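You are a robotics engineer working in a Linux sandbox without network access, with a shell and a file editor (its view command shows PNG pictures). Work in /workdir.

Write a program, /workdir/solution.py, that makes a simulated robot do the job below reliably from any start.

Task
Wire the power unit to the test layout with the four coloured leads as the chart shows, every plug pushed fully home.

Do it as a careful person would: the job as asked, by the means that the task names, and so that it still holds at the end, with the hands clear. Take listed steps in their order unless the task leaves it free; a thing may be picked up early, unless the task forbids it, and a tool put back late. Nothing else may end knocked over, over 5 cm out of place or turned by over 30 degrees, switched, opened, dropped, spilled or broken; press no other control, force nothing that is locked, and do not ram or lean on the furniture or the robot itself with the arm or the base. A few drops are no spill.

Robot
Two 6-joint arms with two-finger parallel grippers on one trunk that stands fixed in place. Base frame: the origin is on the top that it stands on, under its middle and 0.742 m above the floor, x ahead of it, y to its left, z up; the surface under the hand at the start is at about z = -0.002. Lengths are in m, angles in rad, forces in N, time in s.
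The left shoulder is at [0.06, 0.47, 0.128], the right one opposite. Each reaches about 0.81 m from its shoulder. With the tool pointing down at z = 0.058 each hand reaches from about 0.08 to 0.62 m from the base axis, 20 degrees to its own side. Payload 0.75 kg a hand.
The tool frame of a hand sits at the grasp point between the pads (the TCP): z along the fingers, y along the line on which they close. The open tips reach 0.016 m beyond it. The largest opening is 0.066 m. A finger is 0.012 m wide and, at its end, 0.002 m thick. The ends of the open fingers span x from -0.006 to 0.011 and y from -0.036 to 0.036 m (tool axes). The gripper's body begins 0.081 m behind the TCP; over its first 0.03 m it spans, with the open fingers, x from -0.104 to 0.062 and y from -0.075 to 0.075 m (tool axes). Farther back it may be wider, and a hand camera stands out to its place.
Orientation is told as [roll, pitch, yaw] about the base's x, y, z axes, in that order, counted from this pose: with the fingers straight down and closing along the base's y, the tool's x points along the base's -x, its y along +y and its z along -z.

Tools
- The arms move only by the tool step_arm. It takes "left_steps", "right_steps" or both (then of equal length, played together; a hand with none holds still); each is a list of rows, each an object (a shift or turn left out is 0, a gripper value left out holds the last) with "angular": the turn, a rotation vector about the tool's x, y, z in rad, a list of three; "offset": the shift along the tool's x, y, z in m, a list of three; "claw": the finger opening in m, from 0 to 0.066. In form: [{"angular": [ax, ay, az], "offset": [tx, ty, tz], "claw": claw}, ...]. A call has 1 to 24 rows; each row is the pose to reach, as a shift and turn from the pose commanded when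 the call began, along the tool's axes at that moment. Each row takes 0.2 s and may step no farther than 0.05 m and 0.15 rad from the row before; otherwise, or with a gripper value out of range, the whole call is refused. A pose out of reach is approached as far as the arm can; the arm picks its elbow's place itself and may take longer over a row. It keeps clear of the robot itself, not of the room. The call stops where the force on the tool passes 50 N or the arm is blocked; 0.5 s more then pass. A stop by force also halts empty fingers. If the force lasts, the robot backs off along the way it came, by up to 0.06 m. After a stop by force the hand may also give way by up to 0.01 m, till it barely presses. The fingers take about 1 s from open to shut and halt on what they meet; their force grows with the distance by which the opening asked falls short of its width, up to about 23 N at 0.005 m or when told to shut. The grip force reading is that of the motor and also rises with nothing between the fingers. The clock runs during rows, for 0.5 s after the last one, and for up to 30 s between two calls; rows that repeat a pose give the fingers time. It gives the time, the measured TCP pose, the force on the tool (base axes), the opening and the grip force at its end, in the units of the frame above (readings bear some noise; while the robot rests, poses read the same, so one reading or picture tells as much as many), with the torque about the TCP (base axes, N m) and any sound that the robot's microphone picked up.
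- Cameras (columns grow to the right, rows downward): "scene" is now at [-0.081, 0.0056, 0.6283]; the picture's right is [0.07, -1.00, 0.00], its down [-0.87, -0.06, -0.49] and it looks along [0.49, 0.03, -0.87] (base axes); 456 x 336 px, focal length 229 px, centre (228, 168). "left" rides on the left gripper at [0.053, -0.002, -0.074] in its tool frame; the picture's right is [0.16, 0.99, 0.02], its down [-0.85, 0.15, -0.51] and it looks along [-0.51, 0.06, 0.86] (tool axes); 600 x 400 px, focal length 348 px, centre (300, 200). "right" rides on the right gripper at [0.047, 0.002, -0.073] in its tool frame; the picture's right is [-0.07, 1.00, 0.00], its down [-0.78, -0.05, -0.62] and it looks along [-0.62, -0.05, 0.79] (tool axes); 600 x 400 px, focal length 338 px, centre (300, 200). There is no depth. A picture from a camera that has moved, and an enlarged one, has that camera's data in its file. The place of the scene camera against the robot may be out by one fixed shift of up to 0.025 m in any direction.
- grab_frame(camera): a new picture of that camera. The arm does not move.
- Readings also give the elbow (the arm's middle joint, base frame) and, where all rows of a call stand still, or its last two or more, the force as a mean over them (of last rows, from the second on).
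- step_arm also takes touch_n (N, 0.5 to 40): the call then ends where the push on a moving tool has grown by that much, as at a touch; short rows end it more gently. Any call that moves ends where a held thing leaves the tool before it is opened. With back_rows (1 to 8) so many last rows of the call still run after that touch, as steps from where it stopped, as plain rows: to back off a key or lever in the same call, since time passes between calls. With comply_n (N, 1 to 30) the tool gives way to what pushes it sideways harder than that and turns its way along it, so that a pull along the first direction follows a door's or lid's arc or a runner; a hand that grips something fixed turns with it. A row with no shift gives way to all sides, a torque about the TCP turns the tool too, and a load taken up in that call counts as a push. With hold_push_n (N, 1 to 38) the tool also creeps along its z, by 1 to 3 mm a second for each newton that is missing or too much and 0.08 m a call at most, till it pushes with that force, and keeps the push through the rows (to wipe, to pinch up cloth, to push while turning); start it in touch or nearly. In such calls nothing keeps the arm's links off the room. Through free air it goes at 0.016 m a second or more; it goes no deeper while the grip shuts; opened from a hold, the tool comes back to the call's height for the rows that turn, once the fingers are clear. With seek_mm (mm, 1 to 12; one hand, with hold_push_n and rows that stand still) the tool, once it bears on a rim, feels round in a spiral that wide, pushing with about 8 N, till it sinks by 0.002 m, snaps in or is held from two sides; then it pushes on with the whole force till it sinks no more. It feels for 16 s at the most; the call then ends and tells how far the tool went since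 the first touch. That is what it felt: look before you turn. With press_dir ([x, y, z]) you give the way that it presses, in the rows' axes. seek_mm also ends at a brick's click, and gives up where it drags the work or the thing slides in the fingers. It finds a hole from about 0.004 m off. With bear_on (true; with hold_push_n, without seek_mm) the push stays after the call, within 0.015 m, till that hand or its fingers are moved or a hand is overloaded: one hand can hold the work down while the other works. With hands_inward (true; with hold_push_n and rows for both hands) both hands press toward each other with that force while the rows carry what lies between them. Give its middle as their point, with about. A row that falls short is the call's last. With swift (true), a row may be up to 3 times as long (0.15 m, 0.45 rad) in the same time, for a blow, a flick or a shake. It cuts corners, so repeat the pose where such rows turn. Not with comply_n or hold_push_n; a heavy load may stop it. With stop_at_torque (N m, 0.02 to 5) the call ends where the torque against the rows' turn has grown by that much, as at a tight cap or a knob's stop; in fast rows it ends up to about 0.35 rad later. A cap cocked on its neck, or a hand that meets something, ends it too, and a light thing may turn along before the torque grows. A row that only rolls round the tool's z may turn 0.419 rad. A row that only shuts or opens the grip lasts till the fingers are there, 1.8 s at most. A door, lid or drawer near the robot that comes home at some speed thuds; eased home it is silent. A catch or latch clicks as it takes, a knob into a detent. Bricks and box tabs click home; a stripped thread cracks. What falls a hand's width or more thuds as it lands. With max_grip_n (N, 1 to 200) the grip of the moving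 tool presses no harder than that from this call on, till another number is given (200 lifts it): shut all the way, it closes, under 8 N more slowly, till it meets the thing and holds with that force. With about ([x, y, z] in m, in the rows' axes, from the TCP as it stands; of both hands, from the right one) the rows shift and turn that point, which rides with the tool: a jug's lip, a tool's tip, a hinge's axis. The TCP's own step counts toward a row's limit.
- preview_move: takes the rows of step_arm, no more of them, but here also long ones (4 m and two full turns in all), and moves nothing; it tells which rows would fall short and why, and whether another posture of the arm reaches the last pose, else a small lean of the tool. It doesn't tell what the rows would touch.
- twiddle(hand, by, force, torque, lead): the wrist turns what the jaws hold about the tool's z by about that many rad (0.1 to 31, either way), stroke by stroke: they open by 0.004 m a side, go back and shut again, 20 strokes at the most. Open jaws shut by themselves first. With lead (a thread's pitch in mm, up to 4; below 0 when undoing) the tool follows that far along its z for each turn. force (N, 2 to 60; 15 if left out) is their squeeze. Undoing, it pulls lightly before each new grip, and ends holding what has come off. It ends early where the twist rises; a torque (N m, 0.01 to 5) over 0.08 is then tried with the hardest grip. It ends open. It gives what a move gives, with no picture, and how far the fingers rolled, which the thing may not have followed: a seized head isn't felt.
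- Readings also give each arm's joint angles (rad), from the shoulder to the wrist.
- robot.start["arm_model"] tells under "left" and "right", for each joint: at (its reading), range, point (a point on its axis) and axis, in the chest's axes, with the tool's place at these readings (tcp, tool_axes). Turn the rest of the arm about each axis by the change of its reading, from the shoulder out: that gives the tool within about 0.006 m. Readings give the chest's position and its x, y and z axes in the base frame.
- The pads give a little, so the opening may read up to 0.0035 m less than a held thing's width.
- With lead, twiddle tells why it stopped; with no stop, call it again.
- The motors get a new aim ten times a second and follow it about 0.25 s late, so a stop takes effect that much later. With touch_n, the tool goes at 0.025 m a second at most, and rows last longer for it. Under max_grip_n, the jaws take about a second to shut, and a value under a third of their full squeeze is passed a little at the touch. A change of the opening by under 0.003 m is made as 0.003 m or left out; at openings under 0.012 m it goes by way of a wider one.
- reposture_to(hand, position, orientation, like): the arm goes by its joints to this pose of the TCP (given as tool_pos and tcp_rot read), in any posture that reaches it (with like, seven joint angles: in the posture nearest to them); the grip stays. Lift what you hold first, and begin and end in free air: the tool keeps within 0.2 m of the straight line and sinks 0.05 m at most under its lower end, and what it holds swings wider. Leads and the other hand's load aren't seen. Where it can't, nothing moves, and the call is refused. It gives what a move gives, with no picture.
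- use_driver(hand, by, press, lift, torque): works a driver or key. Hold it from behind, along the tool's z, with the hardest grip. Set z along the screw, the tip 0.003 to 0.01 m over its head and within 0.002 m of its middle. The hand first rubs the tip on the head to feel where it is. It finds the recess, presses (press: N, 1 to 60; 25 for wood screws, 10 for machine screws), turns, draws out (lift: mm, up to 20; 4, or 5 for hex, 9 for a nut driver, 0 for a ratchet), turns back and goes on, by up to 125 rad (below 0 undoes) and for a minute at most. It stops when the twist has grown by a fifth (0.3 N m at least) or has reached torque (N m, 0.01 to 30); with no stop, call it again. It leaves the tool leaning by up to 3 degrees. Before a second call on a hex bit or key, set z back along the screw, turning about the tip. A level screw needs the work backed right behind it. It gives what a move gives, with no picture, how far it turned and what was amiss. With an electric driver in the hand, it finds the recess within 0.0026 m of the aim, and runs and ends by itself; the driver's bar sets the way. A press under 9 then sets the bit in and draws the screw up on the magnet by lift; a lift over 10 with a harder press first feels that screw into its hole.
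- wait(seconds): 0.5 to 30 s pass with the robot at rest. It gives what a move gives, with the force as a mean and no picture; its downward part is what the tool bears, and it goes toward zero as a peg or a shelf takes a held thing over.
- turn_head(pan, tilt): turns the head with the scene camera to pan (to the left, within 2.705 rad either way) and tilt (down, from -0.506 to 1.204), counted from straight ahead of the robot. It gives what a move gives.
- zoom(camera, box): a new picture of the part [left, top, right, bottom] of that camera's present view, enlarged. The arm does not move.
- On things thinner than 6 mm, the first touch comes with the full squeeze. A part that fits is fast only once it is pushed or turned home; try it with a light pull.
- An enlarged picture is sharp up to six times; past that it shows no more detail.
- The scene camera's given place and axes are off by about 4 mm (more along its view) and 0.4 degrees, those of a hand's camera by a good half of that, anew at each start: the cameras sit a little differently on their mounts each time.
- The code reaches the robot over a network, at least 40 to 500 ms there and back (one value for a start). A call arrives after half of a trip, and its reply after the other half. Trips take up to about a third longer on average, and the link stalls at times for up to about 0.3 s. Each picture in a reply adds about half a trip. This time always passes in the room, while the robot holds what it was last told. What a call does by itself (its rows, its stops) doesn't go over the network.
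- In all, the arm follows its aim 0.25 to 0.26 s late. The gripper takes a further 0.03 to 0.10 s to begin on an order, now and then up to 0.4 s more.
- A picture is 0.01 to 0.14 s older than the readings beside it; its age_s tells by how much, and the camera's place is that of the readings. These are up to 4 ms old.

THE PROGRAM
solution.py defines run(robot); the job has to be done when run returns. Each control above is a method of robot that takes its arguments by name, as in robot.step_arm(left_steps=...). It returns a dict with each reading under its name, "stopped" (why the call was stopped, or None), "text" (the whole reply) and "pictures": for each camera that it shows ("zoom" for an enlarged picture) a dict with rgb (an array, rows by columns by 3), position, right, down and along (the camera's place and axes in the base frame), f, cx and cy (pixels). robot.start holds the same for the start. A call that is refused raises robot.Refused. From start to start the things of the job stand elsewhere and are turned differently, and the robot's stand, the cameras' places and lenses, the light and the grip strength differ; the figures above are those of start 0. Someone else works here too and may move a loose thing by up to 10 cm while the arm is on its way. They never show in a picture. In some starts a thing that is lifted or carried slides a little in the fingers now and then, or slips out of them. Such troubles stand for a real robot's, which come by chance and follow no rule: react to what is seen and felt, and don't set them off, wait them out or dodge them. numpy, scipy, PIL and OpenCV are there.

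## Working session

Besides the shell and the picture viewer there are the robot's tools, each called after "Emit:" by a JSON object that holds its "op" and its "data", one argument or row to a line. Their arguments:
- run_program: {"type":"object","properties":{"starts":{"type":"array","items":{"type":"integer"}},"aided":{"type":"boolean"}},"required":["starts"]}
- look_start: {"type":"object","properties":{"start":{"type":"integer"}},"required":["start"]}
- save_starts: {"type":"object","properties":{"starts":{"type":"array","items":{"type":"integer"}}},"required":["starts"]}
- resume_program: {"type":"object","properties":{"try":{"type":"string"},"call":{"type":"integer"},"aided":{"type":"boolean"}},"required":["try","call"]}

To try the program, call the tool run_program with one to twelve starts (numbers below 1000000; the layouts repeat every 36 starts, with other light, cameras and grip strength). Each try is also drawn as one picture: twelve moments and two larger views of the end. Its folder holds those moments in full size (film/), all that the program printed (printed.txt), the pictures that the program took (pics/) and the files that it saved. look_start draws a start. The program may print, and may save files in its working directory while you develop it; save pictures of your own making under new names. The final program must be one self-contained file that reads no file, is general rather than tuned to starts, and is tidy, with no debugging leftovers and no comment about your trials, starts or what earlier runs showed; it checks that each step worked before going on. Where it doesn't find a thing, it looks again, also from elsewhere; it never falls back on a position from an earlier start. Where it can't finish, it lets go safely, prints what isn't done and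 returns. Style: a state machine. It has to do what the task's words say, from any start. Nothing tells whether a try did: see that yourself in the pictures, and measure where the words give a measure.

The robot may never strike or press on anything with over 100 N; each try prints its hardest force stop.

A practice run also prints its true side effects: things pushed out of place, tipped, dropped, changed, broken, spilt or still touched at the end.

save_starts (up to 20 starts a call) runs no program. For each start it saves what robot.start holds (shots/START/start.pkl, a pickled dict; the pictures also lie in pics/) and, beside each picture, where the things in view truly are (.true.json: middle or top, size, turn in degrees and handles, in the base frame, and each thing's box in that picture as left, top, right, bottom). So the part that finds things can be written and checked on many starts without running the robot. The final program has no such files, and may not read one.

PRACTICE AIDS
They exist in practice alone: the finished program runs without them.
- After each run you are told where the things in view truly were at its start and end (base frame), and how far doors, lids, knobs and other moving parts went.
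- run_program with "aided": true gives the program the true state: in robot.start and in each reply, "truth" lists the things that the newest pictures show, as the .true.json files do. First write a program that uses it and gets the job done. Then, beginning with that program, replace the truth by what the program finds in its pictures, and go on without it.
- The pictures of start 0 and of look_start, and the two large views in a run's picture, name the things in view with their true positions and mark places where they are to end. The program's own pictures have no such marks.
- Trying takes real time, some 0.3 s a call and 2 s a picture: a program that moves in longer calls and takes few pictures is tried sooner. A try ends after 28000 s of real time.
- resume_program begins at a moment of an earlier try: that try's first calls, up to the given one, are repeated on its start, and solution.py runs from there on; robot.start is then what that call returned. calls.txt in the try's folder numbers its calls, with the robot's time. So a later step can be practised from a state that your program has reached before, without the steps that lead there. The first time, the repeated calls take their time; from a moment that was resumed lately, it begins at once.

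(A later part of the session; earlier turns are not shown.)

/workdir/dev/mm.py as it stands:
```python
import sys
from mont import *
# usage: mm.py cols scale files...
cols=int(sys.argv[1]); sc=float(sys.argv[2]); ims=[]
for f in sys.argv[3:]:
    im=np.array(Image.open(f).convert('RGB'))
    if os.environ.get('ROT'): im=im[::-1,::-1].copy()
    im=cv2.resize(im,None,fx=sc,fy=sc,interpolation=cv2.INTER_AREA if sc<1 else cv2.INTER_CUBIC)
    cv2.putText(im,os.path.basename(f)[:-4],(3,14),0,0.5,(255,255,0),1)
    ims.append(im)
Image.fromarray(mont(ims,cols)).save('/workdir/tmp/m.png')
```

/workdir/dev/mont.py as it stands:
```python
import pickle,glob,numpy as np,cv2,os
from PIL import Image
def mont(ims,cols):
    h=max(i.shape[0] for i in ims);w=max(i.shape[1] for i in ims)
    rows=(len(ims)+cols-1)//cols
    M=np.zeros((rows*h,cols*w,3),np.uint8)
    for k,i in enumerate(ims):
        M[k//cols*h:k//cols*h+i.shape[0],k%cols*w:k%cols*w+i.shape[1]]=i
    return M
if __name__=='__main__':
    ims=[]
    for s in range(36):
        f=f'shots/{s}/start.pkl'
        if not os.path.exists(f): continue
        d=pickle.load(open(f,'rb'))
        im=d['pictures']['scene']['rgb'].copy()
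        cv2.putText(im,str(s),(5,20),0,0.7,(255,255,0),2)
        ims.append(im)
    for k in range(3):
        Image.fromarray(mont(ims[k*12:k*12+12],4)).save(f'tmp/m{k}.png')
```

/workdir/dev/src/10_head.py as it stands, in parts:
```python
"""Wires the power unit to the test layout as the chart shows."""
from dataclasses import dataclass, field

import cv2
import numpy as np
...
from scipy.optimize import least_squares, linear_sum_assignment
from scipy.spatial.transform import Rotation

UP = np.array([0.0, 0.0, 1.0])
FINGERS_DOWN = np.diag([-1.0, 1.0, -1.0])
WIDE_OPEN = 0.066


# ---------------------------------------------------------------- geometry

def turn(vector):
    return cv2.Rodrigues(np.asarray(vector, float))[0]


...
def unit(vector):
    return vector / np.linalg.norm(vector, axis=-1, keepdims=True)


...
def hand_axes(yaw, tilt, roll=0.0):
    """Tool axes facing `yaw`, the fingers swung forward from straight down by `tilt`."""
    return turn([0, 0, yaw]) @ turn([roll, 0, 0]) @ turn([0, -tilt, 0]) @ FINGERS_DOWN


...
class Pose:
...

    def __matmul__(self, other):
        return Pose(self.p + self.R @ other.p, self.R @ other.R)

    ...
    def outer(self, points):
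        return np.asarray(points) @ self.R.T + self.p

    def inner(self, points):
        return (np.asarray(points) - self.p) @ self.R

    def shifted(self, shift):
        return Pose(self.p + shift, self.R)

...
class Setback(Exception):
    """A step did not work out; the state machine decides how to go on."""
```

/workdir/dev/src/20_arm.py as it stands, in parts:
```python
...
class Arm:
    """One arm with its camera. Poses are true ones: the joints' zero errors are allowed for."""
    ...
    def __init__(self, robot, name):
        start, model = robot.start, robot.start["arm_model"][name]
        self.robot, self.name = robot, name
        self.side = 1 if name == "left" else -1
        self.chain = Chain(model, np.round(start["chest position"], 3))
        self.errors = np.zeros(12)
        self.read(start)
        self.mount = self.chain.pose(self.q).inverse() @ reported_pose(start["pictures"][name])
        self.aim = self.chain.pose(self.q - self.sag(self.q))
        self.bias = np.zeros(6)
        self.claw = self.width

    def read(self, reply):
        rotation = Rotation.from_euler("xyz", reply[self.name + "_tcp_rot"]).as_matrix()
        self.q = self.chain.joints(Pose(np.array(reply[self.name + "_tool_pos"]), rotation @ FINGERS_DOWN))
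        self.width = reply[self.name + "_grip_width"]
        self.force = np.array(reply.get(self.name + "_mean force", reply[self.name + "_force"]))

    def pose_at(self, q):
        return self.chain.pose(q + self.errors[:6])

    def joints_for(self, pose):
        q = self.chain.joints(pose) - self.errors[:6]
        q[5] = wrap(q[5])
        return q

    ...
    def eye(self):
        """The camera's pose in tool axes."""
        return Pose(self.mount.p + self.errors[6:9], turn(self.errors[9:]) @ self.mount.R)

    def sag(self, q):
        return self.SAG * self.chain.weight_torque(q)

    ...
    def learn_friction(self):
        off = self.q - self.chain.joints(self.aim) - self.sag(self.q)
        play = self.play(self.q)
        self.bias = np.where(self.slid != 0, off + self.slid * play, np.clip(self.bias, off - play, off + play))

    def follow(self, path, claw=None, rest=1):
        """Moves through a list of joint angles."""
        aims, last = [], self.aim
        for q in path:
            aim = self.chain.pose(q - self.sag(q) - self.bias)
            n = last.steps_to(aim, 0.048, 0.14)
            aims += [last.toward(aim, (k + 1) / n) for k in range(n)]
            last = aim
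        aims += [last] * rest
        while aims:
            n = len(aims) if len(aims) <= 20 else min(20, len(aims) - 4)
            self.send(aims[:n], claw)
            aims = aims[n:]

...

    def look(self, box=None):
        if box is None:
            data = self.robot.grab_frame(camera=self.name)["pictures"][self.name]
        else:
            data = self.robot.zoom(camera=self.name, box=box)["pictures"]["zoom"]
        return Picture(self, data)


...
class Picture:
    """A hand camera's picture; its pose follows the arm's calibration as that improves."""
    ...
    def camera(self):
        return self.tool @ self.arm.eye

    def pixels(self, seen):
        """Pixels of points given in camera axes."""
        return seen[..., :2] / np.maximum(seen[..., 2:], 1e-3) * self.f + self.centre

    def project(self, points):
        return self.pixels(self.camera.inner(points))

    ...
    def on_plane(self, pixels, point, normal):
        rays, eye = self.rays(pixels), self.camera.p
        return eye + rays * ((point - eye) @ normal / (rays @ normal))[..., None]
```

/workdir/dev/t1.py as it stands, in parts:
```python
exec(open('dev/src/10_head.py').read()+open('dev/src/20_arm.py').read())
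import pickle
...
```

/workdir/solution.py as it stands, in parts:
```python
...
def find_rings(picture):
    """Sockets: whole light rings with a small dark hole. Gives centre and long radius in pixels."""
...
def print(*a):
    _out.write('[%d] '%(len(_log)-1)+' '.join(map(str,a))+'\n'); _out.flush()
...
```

View /workdir/tmp/m.png

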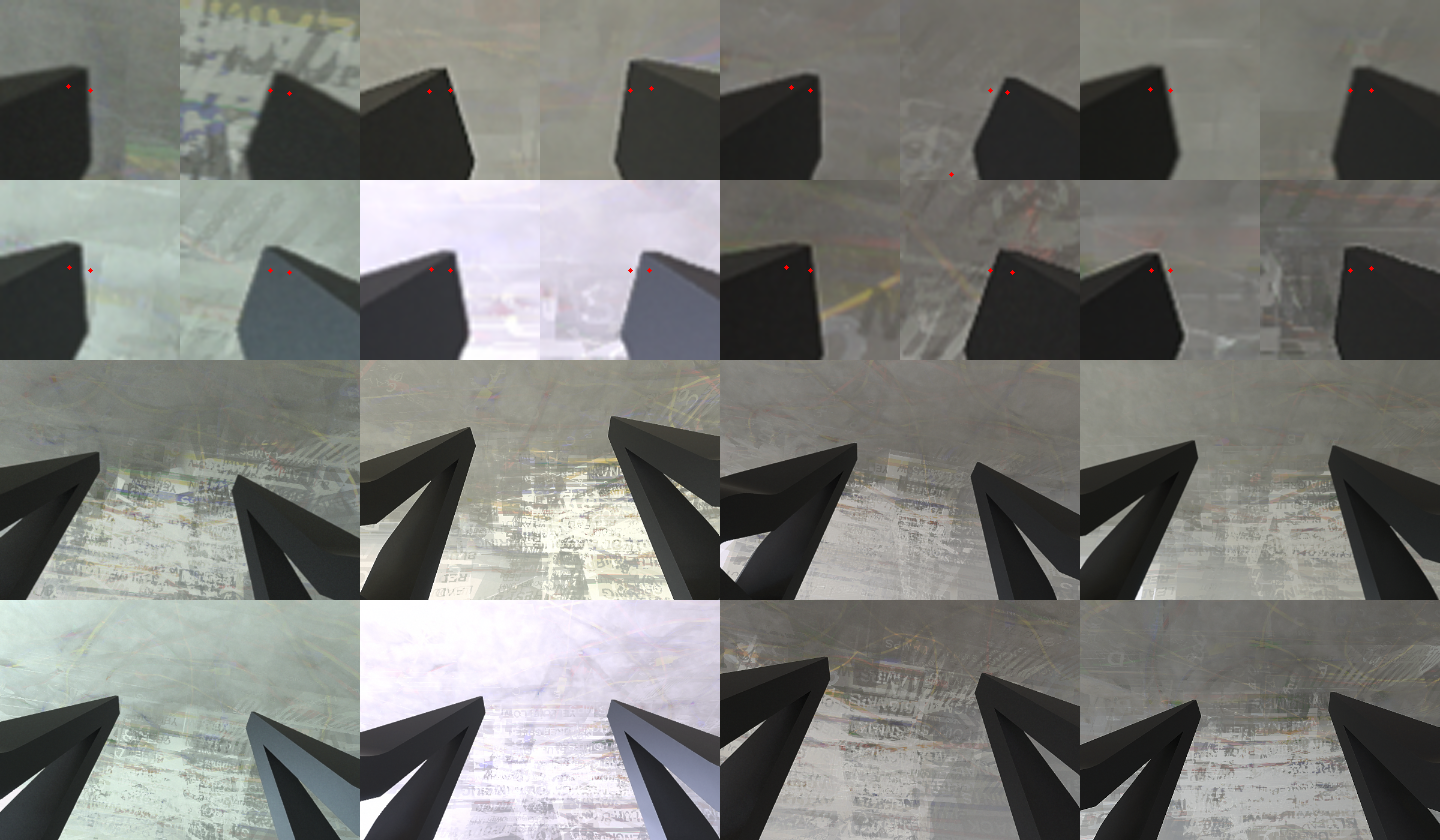

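```bash
cd /workdir/dev; python3 - <<'EOF'
s=open('src/10_head.py').read()
s=s.replace("WIDE_OPEN = 0.066\n","""WIDE_OPEN = 0.066
GRIP = np.array([0.002, 0.0, 0.013])        # where a plug's middle belongs between the fingertips (tool axes)
SIGHT = np.array([-0.6, 0.0, 0.8])          # a line of sight that passes between the fingers (tool axes)
SOCKET_HEIGHT = 0.034                       # of the sockets over the bench that their units stand on
""")
s=s.replace('''    def __matmul__(self, other):''','''    @staticmethod
    def level(position, yaw=0.0):
        return Pose(np.array(position, float), turn([0, 0, yaw]))

    @staticmethod
    def putting(point, target, axes):
        """The pose with these axes that has its own point at the target."""
        return Pose(target - axes @ point, axes)

    @property
    def yaw(self):
        return np.arctan2(self.R[1, 0], self.R[0, 0])

    def __matmul__(self, other):''')
open('src/10_head.py','w').write(s)
EOF
cat > src/32_panels.py <<'EOF'
class Panel:
    """A unit's front with four sockets in a level row. Its x axis points into the sockets."""

    def __init__(self, values):
        self.values = np.array(values)
        self.pose, self.spacing = Pose.level(values[:3], values[3]), values[4]
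        self.sockets = self.pose.outer(np.outer([1.5, 0.5, -0.5, -1.5], [0, self.spacing, 0]))


def find_rows(picture):
    """Whole rows of sockets in a picture: a rough Panel and the sockets' pixels for each."""
    if len(picture.rings) < 4:
        return []
    pixels, radii = (np.array(part) for part in zip(*picture.rings))
    rays = picture.rays(pixels)
    ranges = RING_RADIUS * picture.f / radii / (rays @ picture.camera.R[:, 2])
    places = picture.on_plane(pixels, picture.camera.p + np.median(rays[:, 2] * ranges) * UP, UP)
    order, rows = np.argsort(-places[:, 1]), []
    for first in range(len(order) - 3):
        four = order[first:first + 4]
        steps = np.diff(places[four], axis=0)
        step = steps.mean(0)
        if 0.04 < np.linalg.norm(step) < 0.085 and abs(steps - step).max() < 0.012:
            values = [*places[four].mean(0), np.arctan2(step[0], -step[1]), np.linalg.norm(step)]
            rows.append((Panel(values), pixels[four]))
    return rows


def rough_panels(pictures):
    """The different panels that these pictures show, from left to right."""
    panels = []
    for picture in pictures:
        for panel, _ in find_rows(picture):
            if all(np.linalg.norm(panel.pose.p - known.pose.p) > 0.2 for known in panels):
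                panels.append(panel)
    return sorted(panels, key=lambda panel: -panel.pose.p[1])


def calibrate(arms, pictures, panels):
    """Fits both arms' errors and both panels to all sightings of the sockets.

    Gives the panels and the typical misfit of a sighting in rad.
    """
    spread = np.tile(np.repeat([0.01, 0.04, 0.003, 0.004], 3), 2)

    def adopt(values):
        arms[0].errors, arms[1].errors = values[:12], values[12:24]
        return [Panel(values[24:29]), Panel(values[29:])]

    def misfits(values):
        sockets = np.vstack([panel.sockets for panel in adopt(values)])
        return np.concatenate([(picture.project(sockets[which]) - pixels).ravel() / picture.f
                               for picture, which, pixels in sightings])

    def residuals(values):
        return np.r_[misfits(values) / 0.001, values[:24] / spread, (values[26] - values[31]) / 0.001]

    sightings = []
    for picture in pictures:
        for row, pixels in find_rows(picture):
            nearest = np.argmin([np.linalg.norm(row.pose.p - panel.pose.p) for panel in panels])
            sightings.append((picture, 4 * nearest + np.arange(4), pixels))
    values = np.concatenate([arm.errors for arm in arms] + [panel.values for panel in panels])
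    for gate in (0.03, 0.01, 0.01):
        values = least_squares(residuals, values, loss="soft_l1", x_scale=0.01, max_nfev=40).x
        misfit = np.median(abs(misfits(values)))
        sockets, sightings = np.vstack([panel.sockets for panel in adopt(values)]), []
        for picture in pictures:
            pixels = np.array([centre for centre, _ in picture.rings]).reshape(-1, 2)
            which, seen = np.nonzero(cdist(picture.project(sockets), pixels) < gate * picture.f)
            sightings.append((picture, which, pixels[seen]))
    return adopt(values), misfit


EOF
cat > src/40_room.py <<'EOF'
# ---------------------------------------------------------------- free space

@dataclass
class Block:
    """A box with rounded edges that the arms keep out of."""

    pose: Pose
    low: tuple
    high: tuple
    rounding: float = 0.0

    def distance(self, points):
        local = self.pose.inner(points)
        return np.linalg.norm(local - np.clip(local, self.low, self.high), axis=-1) - self.rounding


def hand_spheres(arm, opening):
    """Spheres (x, y, z, radius in tool axes) that enclose the fingers, the gripper and its cameras."""
    finger = [(0.007, 0.001, 0.015, 0.001), (-0.003, 0.001, 0.015, 0.001),
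              (0.009, 0.004, 0.0, 0.004), (-0.006, 0.004, 0.0, 0.004),
              (0.012, 0.008, -0.02, 0.008), (-0.009, 0.008, -0.02, 0.008),
              (0.014, 0.012, -0.04, 0.013), (-0.012, 0.012, -0.04, 0.013),
              (0.01, 0.018, -0.066, 0.022), (-0.01, 0.018, -0.066, 0.022)]
    spheres = [(x, side * (y + opening / 2), z, radius) for x, y, z, radius in finger for side in (1, -1)]
    spheres += [(0, 0.05, -0.108, 0.03), (0, -0.05, -0.108, 0.03), (0, 0, -0.12, 0.042), (0, 0, -0.17, 0.045),
                (-0.072, 0, -0.112, 0.036), (*(arm.mount.p + [0.004, 0, -0.012]), 0.026)]
    return np.array(spheres)


def arm_spheres(arm, q, opening):
    """Centres and radii of spheres round the whole arm; the upper arm's three come last."""
    tool, points, _ = arm.chain.links(q + arm.errors[:6])
    shoulder, elbow, wrist = points[[1, 2, 4]]
    corner = shoulder + 0.3 * (np.cos(q[1]) * UP + np.sin(q[1]) * unit((wrist - shoulder) * [1, 1, 0]))
    links = [wrist, (2 * wrist + elbow) / 3, (wrist + 2 * elbow) / 3, elbow,
             corner, (2 * corner + shoulder) / 3, (corner + 2 * shoulder) / 3]
    hand = hand_spheres(arm, opening)
    return np.vstack([tool.outer(hand[:, :3]), links]), np.r_[hand[:, 3], [0.05] * 3, [0.055] * 4]


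class Room:
    """What stands round the robot, and ways for the arms that keep clear of it."""

    def __init__(self, arms):
        self.arms, self.bench = arms, 0.0
        origin = Pose.level([0, 0, 0])
        self.stands = [Block(origin, (0, 0, -1), (0, 0, 1), 0.05)]
        for arm in arms:
            foot = Pose.level(arm.chain.points[1] * [1, 1, 0])
            self.stands.append(Block(foot, (-0.2, 0, -1), (0, 0, 0.08), 0.085))
        self.furniture = [Block(origin, (0.3, -1, -1), (1, 1, 0.1)), Block(origin, (-1, 0.58, -1), (1, 1, 1))]
        self.plugs = []

    def furnish(self, panels):
        """Places the two units, what stands on and behind them, and the wall beside them."""
        self.bench = np.mean([panel.pose.p[2] for panel in panels]) - SOCKET_HEIGHT
        self.furniture = []
        for panel, ends in zip(panels, ((-2.4, 2.4), (-3.4, 2.65))):
            right, left = panel.spacing * np.array(ends)
            self.furniture += [Block(panel.pose, (0, right, -1), (1, left, 0.042)),
                               Block(panel.pose, (0.05, right, -1), (1, left, 0.1)),
                               Block(panel.pose, (0.13, -0.2, -1), (1, 0.2, 0.24))]
        self.furniture.append(Block(panels[0].pose, (-1, 0.335, -1), (1, 1, 1)))

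    def clearance(self, arm, q, opening):
        """The arm's least distance from anything; below zero where it cannot be."""
        limits = arm.chain.limits
        if np.any(q < limits[:, 0] + 0.06) or np.any(q > limits[:, 1] - 0.06) or q[4] < 0.25 or q[2] < 0.35:
            return -1.0
        centres, radii = arm_spheres(arm, q, opening)
        other = self.arms[arm is self.arms[0]]
        others, sizes = arm_spheres(other, other.q, other.width)
        gaps = [block.distance(centres) - radii for block in self.furniture + self.plugs]
        gaps += [block.distance(centres[:-3]) - radii[:-3] for block in self.stands]
        gaps += [cdist(others, centres) - sizes[:, None] - radii - 0.03,
                 cdist(centres[-3:], centres[:-6]) - radii[-3:, None] - radii[:-6],
                 centres[:, 2] - radii - self.bench + 0.006]
        return min(gap.min() for gap in gaps)

    def allows(self, arm, pose, opening, margin):
        return self.clearance(arm, arm.joints_for(pose), opening) >= margin

    def leg(self, arm, start, end, straight):
        """Joint angles from start to end, the fingertips on a line if straight; None if that is not free."""
        first, last = arm.pose_at(start).outer(GRIP), arm.pose_at(end).outer(GRIP)
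        margin = min(0.012, self.clearance(arm, start, arm.width), self.clearance(arm, end, arm.width)) - 0.002
        count = int(max(abs(end - start).max() / 0.11, np.linalg.norm(last - first) / 0.025)) + 2
        path = [start]
        for part in np.linspace(0, 1, count + 1)[1:]:
            q = start + part * (end - start)
            if straight:
                q = arm.joints_for(Pose.putting(GRIP, first + part * (last - first), arm.pose_at(q).R))
            if abs(q - path[-1]).max() > 0.35 or self.clearance(arm, q, arm.width) < margin:
                return None
            path.append(q)
        return path[1:]

    def way(self, arm, pose):
        """A free way to the pose: direct, else over the top, else by the open space before the arm."""
        here, middle = arm.pose, np.array([0.24, 0.17 * arm.side, self.bench + 0.13])
        above = [end.shifted(max(0.0, middle[2] - end.p[2]) * UP) for end in (here, pose)]
        ready = Pose(middle, hand_axes(0, 0))
        for straight in (True, False):
            for stops in ([], above[:1], above[1:], above, [ready], [above[0], ready, above[1]]):
                corners = [arm.q] + [arm.joints_for(stop) for stop in stops + [pose]]
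                if any(self.clearance(arm, q, arm.width) < 0 for q in corners[1:-1]):
                    continue
                legs = [self.leg(arm, a, b, straight) for a, b in zip(corners, corners[1:])]
                if all(legs):
                    return sum(legs, [])
        raise Setback(f"no free way for the {arm.name} arm")

    def go(self, arm, pose):
        arm.follow(self.way(arm, pose))
        arm.learn_friction()
        if np.linalg.norm(arm.pose.p - pose.p) > 0.025:
            raise Setback(f"the {arm.name} arm fell short of its goal")

    def face(self, arm, target, stances, margin=0.015):
        """Points the camera at the target from the first free stance: (yaw, tilt, roll, distance)."""
        for *angles, distance in stances:
            pose = Pose.putting(arm.eye.p + distance * SIGHT, target, hand_axes(*angles))
            if self.allows(arm, pose, arm.width, margin):
                self.go(arm, pose)
                return True
        return False


EOF
python3 - <<'EOF'
s=open('/workdir/dev/src/10_head.py').read()
s=s.replace("SOCKET_HEIGHT =","RING_RADIUS = 0.008\nSOCKET_HEIGHT =").replace("from scipy.spatial.transform","from scipy.spatial.distance import cdist\nfrom scipy.spatial.transform").replace("from dataclasses import dataclass, field","from dataclasses import dataclass\nfrom functools import cached_property\nfrom itertools import product")
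open('/workdir/dev/src/10_head.py','w').write(s)
s=open('/workdir/dev/src/20_arm.py').read()
s=s.replace('''    def pixels(self, seen):''','''    @cached_property
    def rings(self):
        return find_rings(self)

    def pixels(self, seen):''')
s=s.replace('''    def look(self, box=None):
        if box is None:
            data = self.robot.grab_frame(camera=self.name)["pictures"][self.name]
        else:
            data = self.robot.zoom(camera=self.name, box=box)["pictures"]["zoom"]
        return Picture(self, data)
''','''    def look(self):
        return Picture(self, self.robot.grab_frame(camera=self.name)["pictures"][self.name])

    def zoom(self, point, span):
        """An enlarged picture round a point, about `span` metres high there."""
        seen = (self.pose @ self.eye).inner(point)
        size = np.array(self.lens.rgb.shape[1::-1])
        half = size / 2 * np.clip(span / max(seen[2], 0.01) * self.lens.f / size[1], 1 / 6, 1)
        middle = np.clip(self.lens.pixels(seen), half, size - half)
        box = np.r_[middle - half, middle + half].round().astype(int).tolist()
        return Picture(self, self.robot.zoom(camera=self.name, box=box)["pictures"]["zoom"])
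''')
s=s.replace('''        self.aim = self.chain.pose(self.q - self.sag(self.q))
''','''        self.lens = Picture(self, start["pictures"][name])
        self.aim = self.chain.pose(self.q - self.sag(self.q))
''')
s=s.replace("def follow(self, path, claw=None, rest=1):","def follow(self, path, claw=None, rest=2):")
open('/workdir/dev/src/20_arm.py','w').write(s)
EOF
cat > e4.py <<'EOF'
def run(robot):
    arms=[Arm(robot,h) for h in('left','right')];room=Room(arms)
    def park(a): room.go(a,Pose(np.array([0.32,0.34*a.side,0.26]),hand_axes(0,-0.2)))
    for a in arms:
        print(room.clearance(a,a.q,a.width));park(a)
    P=[]
    for a,ys in zip(arms,((0.27,0.2,0.34,0.12),(-0.08,-0.16,0.0))):
        for y in ys:
            if room.face(a,np.array([0.38,y,0.085]),[(yaw,t,0,0.28) for t in(0.62,0.45) for yaw in(0,0.3,0.6)]):
                P.append(a.look());print(a.name,y,len(P[-1].rings),[r.values for r,_ in find_rows(P[-1])])
                if len(rough_panels(P))>arms.index(a):break
        park(a)
    panels=rough_panels(P);room.furnish(panels)
    for a,pn in list(zip(arms,panels))[::-1]:
        for yaw,tilt,roll,dist in[(-0.8,0.15,0,0.32),(-0.7,0.6,0,0.27),(0,0.55,0.4,0.24),(0,0.75,0,0.2),(0,0.55,-0.4,0.24),(0.1,0.5,0,0.36),(0.5,0.7,0,0.22),(0.9,0.6,0,0.32),(0.8,0.1,0,0.3),(0,0,0,0.22),(0,0,0,0.36)]:
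            ok=room.face(a,pn.pose.p+0.02*UP,[(a.side*(yaw+dy)+pn.pose.yaw,tilt-dt,roll,dist+dd) for dy in(0,0.3) for dt in(0,0.15,0.3) for dd in(0,0.05)],0.03)
            if ok: P.append(a.look())
            print(a.name,yaw,tilt,ok and len(P[-1].rings),a.q.round(2))
        park(a)
    panels,mis=calibrate(arms,P,panels);room.furnish(panels)
    print('CAL',mis,[p.values for p in panels],room.bench)
    import pickle;pickle.dump(({a.name:a.errors for a in arms},[p.values for p in panels]),open('cal.pkl','wb'))
    for a in arms:
        done=[]
        for x,y in((0.3,0.5),(0.3,0.33),(0.3,0.14),(0.13,0.12),(0.13,0.3)):
            ok=room.face(a,np.array([x,y*a.side,room.bench]),[(yaw*a.side,t,0,d) for t in(-0.45,-0.25,0.0) for d in (0.33,0.28) for yaw in(0,0.6,1.2)])
            print('scan',x,y,ok,a.q.round(2))
            if not ok: continue
            p=a.look()
            for t in robot.truth:
                if 'plug' in t['name'] and t['centre'] not in done and np.hypot(t['centre'][0]-x,t['centre'][1]-y*a.side)<0.13:
                    done.append(t['centre']);a.zoom(np.array(t['centre']),0.065)
        park(a)
EOF
cd ..; cat dev/src/*.py dev/e4.py dev/wrap.txt > solution.py
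```

```text
(no output)
```

Emit:
{"op": "run_program", "data": {
  "starts": [9,32],
  "aided": true
}}

```text
start 9: the program ran to its end; ended at 65 s after 36 calls; force stops 0; side effects: none; picture: runs/011_start9/film.png
truly, at the start (base frame, m): red lead middle [0.263, 0.01, 0.0]; red plug middle [0.284, 0.273, 0.004], turned 96.0 degrees; red plug middle [0.245, -0.278, 0.004], turned 121.0 degrees; blue lead middle [0.102, 0.001, 0.0]; blue plug middle [0.176, 0.248, 0.004], turned 112.0 degrees; blue plug middle [0.126, -0.282, 0.004], turned 68.0 degrees; green lead middle [0.333, 0.109, 0.0]; green plug middle [0.348, 0.392, 0.004], turned 115.0 degrees; green plug middle [0.327, -0.169, 0.004], turned 111.0 degrees; yellow lead middle [0.215, 0.097, 0.0]; yellow plug middle [0.23, 0.389, 0.004], turned 100.0 degrees; yellow plug middle [0.188, -0.185, 0.004], turned 55.0 degrees; test layout chart middle [0.621, 0.06, 0.132], turned -92.0 degrees
truly, at the end (base frame, m): red lead middle [0.263, 0.01, 0.0]; red plug middle [0.284, 0.273, 0.004], turned 96.0 degrees; red plug middle [0.245, -0.278, 0.004], turned 121.0 degrees; blue lead middle [0.102, 0.001, 0.0]; blue plug middle [0.176, 0.248, 0.004], turned 112.0 degrees; blue plug middle [0.126, -0.282, 0.004], turned 68.0 degrees; green lead middle [0.333, 0.109, 0.0]; green plug middle [0.348, 0.392, 0.004], turned 115.0 degrees; green plug middle [0.327, -0.169, 0.004], turned 111.0 degrees; yellow lead middle [0.215, 0.097, 0.0]; yellow plug middle [0.23, 0.389, 0.004], turned 100.0 degrees; yellow plug middle [0.188, -0.185, 0.004], turned 55.0 degrees; yellow model paint pot middle [0.625, -0.341, 0.023], turned 3.0 degrees; grey model paint pot middle [0.628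, -0.241, 0.023], turned 93.0 degrees; blue model paint pot middle [0.656, -0.298, 0.023], turned 40.0 degrees; brown model paint pot middle [0.649, -0.42, 0.023], turned -81.0 degrees
                 ~~~~~~~^^^^^^^^
  File "solution.py", line 417, in misfits
    sockets = np.vstack([panel.sockets for panel in adopt(values)])
                                                    ~~~~~^^^^^^^^
  File "solution.py", line 414, in adopt
    return [Panel(values[24:29]), Panel(values[29:])]
                                  ~~~~~^^^^^^^^^^^^^
  File "solution.py", line 372, in __init__
    self.pose, self.spacing = Pose.level(values[:3], values[3]), values[4]
                                                     ~~~~~~^^^
IndexError: index 3 is out of bounds for axis 0 with size 0

start 32: the program ran to its end; ended at 144 s after 79 calls; force stops 0; side effects: none; picture: runs/011_start32/film.png
truly, at the start (base frame, m): red lead middle [0.096, -0.027, -0.006]; red plug middle [0.129, 0.268, -0.003], turned 66.0 degrees; red plug middle [0.111, -0.304, -0.003], turned 92.0 degrees; blue lead middle [0.075, -0.103, -0.007]; blue plug middle [0.101, 0.191, -0.003], turned -63.0 degrees; blue plug middle [0.14, -0.353, -0.003], turned 91.0 degrees; green lead middle [0.267, -0.031, -0.007]; green plug middle [0.279, 0.269, -0.003], turned 15.0 degrees; green plug middle [0.256, -0.332, -0.003], turned 179.0 degrees; yellow lead middle [0.227, 0.119, -0.007]; yellow plug middle [0.275, 0.384, -0.003], turned 26.0 degrees; yellow plug middle [0.203, -0.155, -0.003], turned 51.0 degrees; test layout chart middle [0.551, -0.03, 0.125], turned -96.0 degrees; grey model paint pot middle [0.539, -0.292, 0.015], turned 41.0 degrees; blue model paint pot middle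 [0.589, -0.372, 0.015], turned -39.0 degrees; yellow model paint pot middle [0.53, -0.43, 0.015], turned -16.0 degrees
truly, at the end (base frame, m): red lead middle [0.096, -0.027, -0.006]; red plug middle [0.129, 0.268, -0.003], turned 66.0 degrees; red plug middle [0.111, -0.304, -0.003], turned 92.0 degrees; blue lead middle [0.075, -0.103, -0.007]; blue plug middle [0.101, 0.191, -0.003], turned -63.0 degrees; blue plug middle [0.14, -0.353, -0.003], turned 91.0 degrees; green lead middle [0.267, -0.031, -0.007]; green plug middle [0.279, 0.269, -0.003], turned 15.0 degrees; green plug middle [0.256, -0.332, -0.003], turned 179.0 degrees; yellow lead middle [0.227, 0.119, -0.007]; yellow plug middle [0.275, 0.384, -0.003], turned 26.0 degrees; yellow plug middle [0.203, -0.155, -0.003], turned 51.0 degrees; grey model paint pot middle [0.539, -0.292, 0.015], turned 41.0 degrees; yellow model paint pot middle [0.53, -0.43, 0.015], turned -16.0 degrees; blue model paint pot middle [0.589, -0.372, 0.015], turned -39.0 degrees; brown model paint pot middle [0.556, -0.516, 0.015], turned -81.0 degrees
```

```bash
cd /workdir; cat runs/011_start32/out.txt; grep -e CAL -e False -e '!!' -e cpu runs/011_start9/out.txt
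```

```text
[0] 0.05141794930468788
[1] 0.1441114388802158
[4] left 0.27 4 [array([ 0.343 ,  0.2053,  0.0381, -0.1171,  0.0502])]
[7] right -0.08 5 [array([ 0.3262, -0.1545,  0.0457, -0.0706,  0.0664])]
[10] right -0.8 0.15 4 [ 0.96 -0.45  2.02 -0.04  1.42  0.25]
[12] right -0.7 0.6 4 [ 1.26 -0.61  2.59 -0.52  0.73  0.96]
[14] right 0 0.55 4 [ 1.49 -0.22  2.38 -0.83  0.78  2.23]
[16] right 0 0.75 2 [ 1.5   0.12  2.15 -0.88  1.08  2.09]
[18] right 0 0.55 3 [ 1.41  0.28  1.6  -0.43  1.62  1.46]
[20] right 0.1 0.5 3 [ 1.48 -0.01  1.58 -0.2   1.61  1.65]
[22] right 0.5 0.7 4 [ 1.41  0.33  1.61 -0.5   1.45  2.09]
[24] right 0.9 0.6 4 [ 1.4   0.86  0.45 -0.37  2.12  2.23]
[26] right 0.8 0.1 4 [ 1.23  0.38  1.1  -0.09  1.72  2.08]
[28] right 0 0 2 [ 1.03  0.05  1.72 -0.    1.37  1.11]
[30] right 0 0 3 [ 1.24 -0.05  1.48 -0.    1.73  1.32]
[31] left -0.8 0.15 False [ 0.42 -0.09  1.61  0.07  1.83  0.44]
[31] left -0.7 0.6 False [ 0.42 -0.09  1.61  0.07  1.83  0.44]
[33] left 0 0.55 4 [ 1.47  0.02  2.11 -0.64  1.33  1.5 ]
[35] left 0 0.75 3 [ 1.45  0.08  2.22 -0.87  1.09  2.15]
[35] left 0 0.55 False [ 1.45  0.08  2.22 -0.87  1.09  2.15]
[37] left 0.1 0.5 4 [ 1.58 -0.04  1.77 -0.34  1.53  1.9 ]
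[39] left 0.5 0.7 3 [ 1.46  0.18  1.99 -0.71  1.26  2.17]
[41] left 0.9 0.6 4 [ 1.43  0.41  1.29 -0.37  1.71  2.2 ]
[43] left 0.8 0.1 4 [ 1.19  0.13  1.48 -0.1   1.57  1.87]
[45] left 0 0 3 [0.8  0.01 1.76 0.09 1.49 0.67]
[47] left 0 0 1 [0.8  0.01 1.31 0.21 2.04 0.76]
[48] CAL 0.0002851467725538705 [array([ 0.3617,  0.2229,  0.024 , -0.0948,  0.0537]), array([ 0.3274, -0.1371,  0.0239, -0.0948,  0.0678])] -0.010039118571440964
[49] scan 0.3 0.5 True [ 0.01 -0.54  2.12  0.12  1.76  0.6 ]
[52] scan 0.3 0.33 True [ 0.47 -0.2   1.84  0.19  1.91  0.49]
[55] scan 0.3 0.14 True [0.89 0.22 1.35 0.34 1.85 0.92]
[57] scan 0.13 0.12 True [1.3  0.01 1.59 0.42 1.66 1.3 ]
[60] scan 0.13 0.3 True [ 1.55 -0.12  1.85 -0.01  1.41  2.73]
[65] scan 0.3 0.5 True [-0.13 -0.23  1.86 -0.1   1.99 -0.13]
[67] scan 0.3 0.33 True [ 0.42 -0.17  1.84  0.16  1.94  0.46]
[70] scan 0.3 0.14 True [0.86 0.22 1.34 0.31 1.92 0.93]
[73] scan 0.13 0.12 True [1.26 0.02 1.62 0.39 1.7  1.27]
[75] scan 0.13 0.3 True [ 0.97 -0.55  2.14  0.34  1.86  1.03]
[79] cpu 4.508177151
[36] cpu 1.314383886
```

```bash
cd /workdir; head -12 runs/011_start9/out.txt; ROT=1 python3 dev/mm.py 3 0.8 $(ls runs/011_start9/pics/*.png | sed -n 4,9p)
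```

```text
[0] 0.05992144441353752
[1] 0.14878771095672141
[4] left 0.27 4 [array([ 0.4191,  0.2704,  0.0358, -0.0536,  0.0529])]
[7] right -0.08 5 []
[9] right -0.16 3 []
[11] right 0.0 5 []
[14] left -0.8 0.15 4 [ 0.21 -0.38  1.99  0.09  1.42 -0.65]
[16] left -0.7 0.6 3 [ 0.   -0.56  2.59  0.59  0.74 -1.12]
[19] left 0 0.55 3 [ 1.18 -0.08  2.21 -0.71  1.19  1.36]
[21] left 0 0.75 2 [ 1.01 -0.19  2.54 -1.17  0.65  1.86]
[23] left 0 0.55 6 [ 0.48 -0.5   2.5   0.3   0.63  0.31]
[25] left 0.1 0.5 4 [ 1.45 -0.13  2.01 -0.49  1.41  1.91]
```

View /workdir/tmp/m.png

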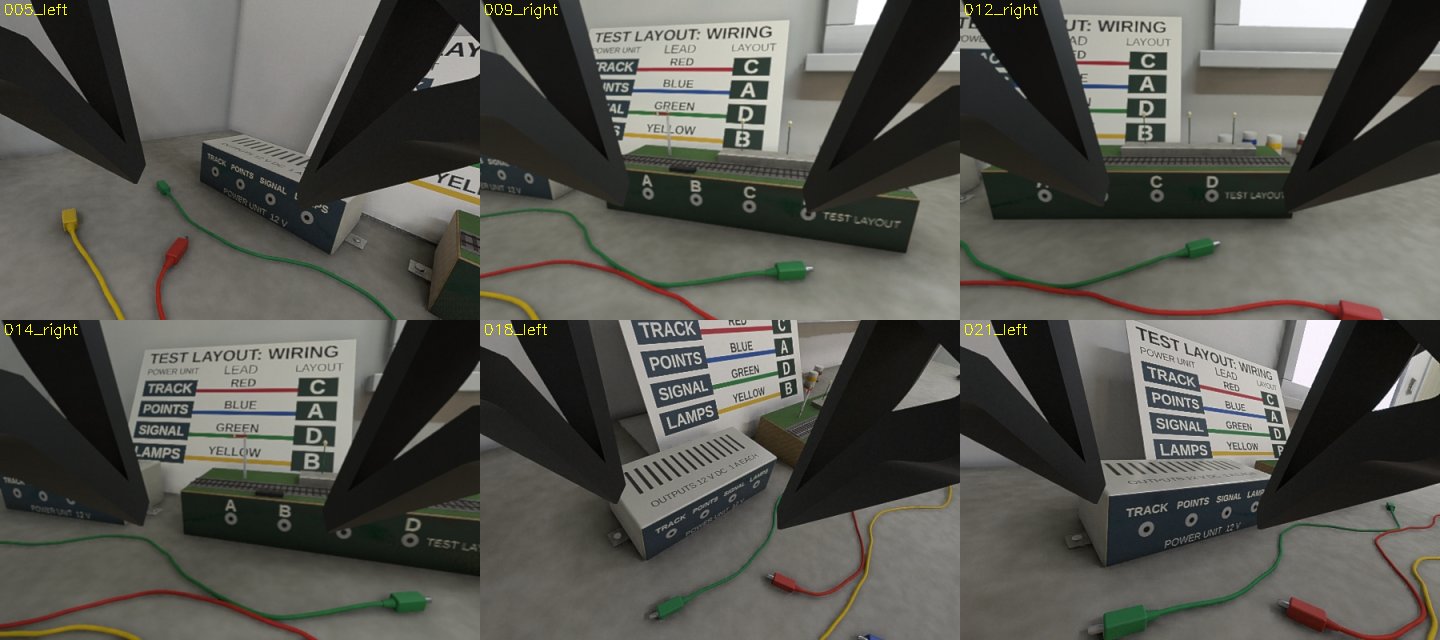

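```bash
cd /workdir/dev; python3 - <<'EOF'
def sub(f,*pairs):
    s=open(f).read()
    for a,b in pairs:
        assert a in s,a
        s=s.replace(a,b)
    open(f,'w').write(s)
sub('src/10_head.py',("SIGHT = np.array([-0.6, 0.0, 0.8])          # a line of sight that passes between the fingers (tool axes)\n","""BETWEEN = np.array([-0.6, 0.0, 0.8])        # a line of sight between the fingers (tool axes)
BEYOND = np.array([-0.28, 0.0, 0.96])       # one beyond their tips, where the whole width is in view
"""))
sub('src/40_room.py',("def face(self, arm, target, stances, margin=0.015):","def face(self, arm, target, sight, stances, margin=0.015):"),("distance * SIGHT","distance * sight"))
sub('e4.py',("for a,ys in zip(arms,((0.27,0.2,0.34,0.12),(-0.08,-0.16,0.0))):\n        for y in ys:","for a,y0 in zip(arms,(0.27,-0.09)):\n        for x,y in product((0.39,0.33,0.45),(y0,y0-0.08,y0+0.08)):"),
("np.array([0.38,y,0.085]),[(yaw,t,0,0.28) for t in(0.62,0.45) for yaw in(0,0.3,0.6)]","np.array([x,y,0.03]),BEYOND,[(yaw,t,0,0.34) for t in(0.55,0.4) for yaw in(0,0.3,0.6)]"),
("for yaw,tilt,roll,dist in[(-0.8,0.15,0,0.32),(-0.7,0.6,0,0.27),(0,0.55,0.4,0.24),(0,0.75,0,0.2),(0,0.55,-0.4,0.24),(0.1,0.5,0,0.36),(0.5,0.7,0,0.22),(0.9,0.6,0,0.32),(0.8,0.1,0,0.3),(0,0,0,0.22),(0,0,0,0.36)]:",
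 "for sight,yaw,tilt,roll,dist in[(BETWEEN,-0.9,0.15,0,0.32),(BEYOND,-0.7,0.7,0,0.27),(BETWEEN,0,0.5,0.4,0.27),(BEYOND,0,0.75,0,0.21),(BETWEEN,0,0.4,-0.4,0.27),(BETWEEN,0.1,0.5,0,0.38),(BEYOND,0.5,0.7,0,0.25),(BEYOND,0.9,0.7,0,0.32),(BETWEEN,0.9,0.1,0,0.3),(BEYOND,0,0.25,0,0.25),(BETWEEN,0,0,0,0.38)]:"),
("pn.pose.p+0.02*UP,[(a.side*(yaw+dy)+pn.pose.yaw,tilt-dt,roll,dist+dd) for dy in(0,0.3)","pn.pose.p,sight,[(a.side*(yaw+dy)+pn.pose.yaw,tilt-dt,roll,dist+dd) for dy in(0,0.3,-0.3)"),
("room.bench]),[(yaw","room.bench]),BETWEEN,[(yaw"))
open('sub.py','w').write('''def sub(f,*pairs):
    f='/workdir/dev/'+f;s=open(f).read()
    for a,b in pairs:
        assert s.count(a)==1,(s.count(a),a)
        s=s.replace(a,b)
    open(f,'w').write(s)
''')
EOF
cd ..; cat dev/src/*.py dev/e4.py dev/wrap.txt > solution.py
```

```text
(no output)
```

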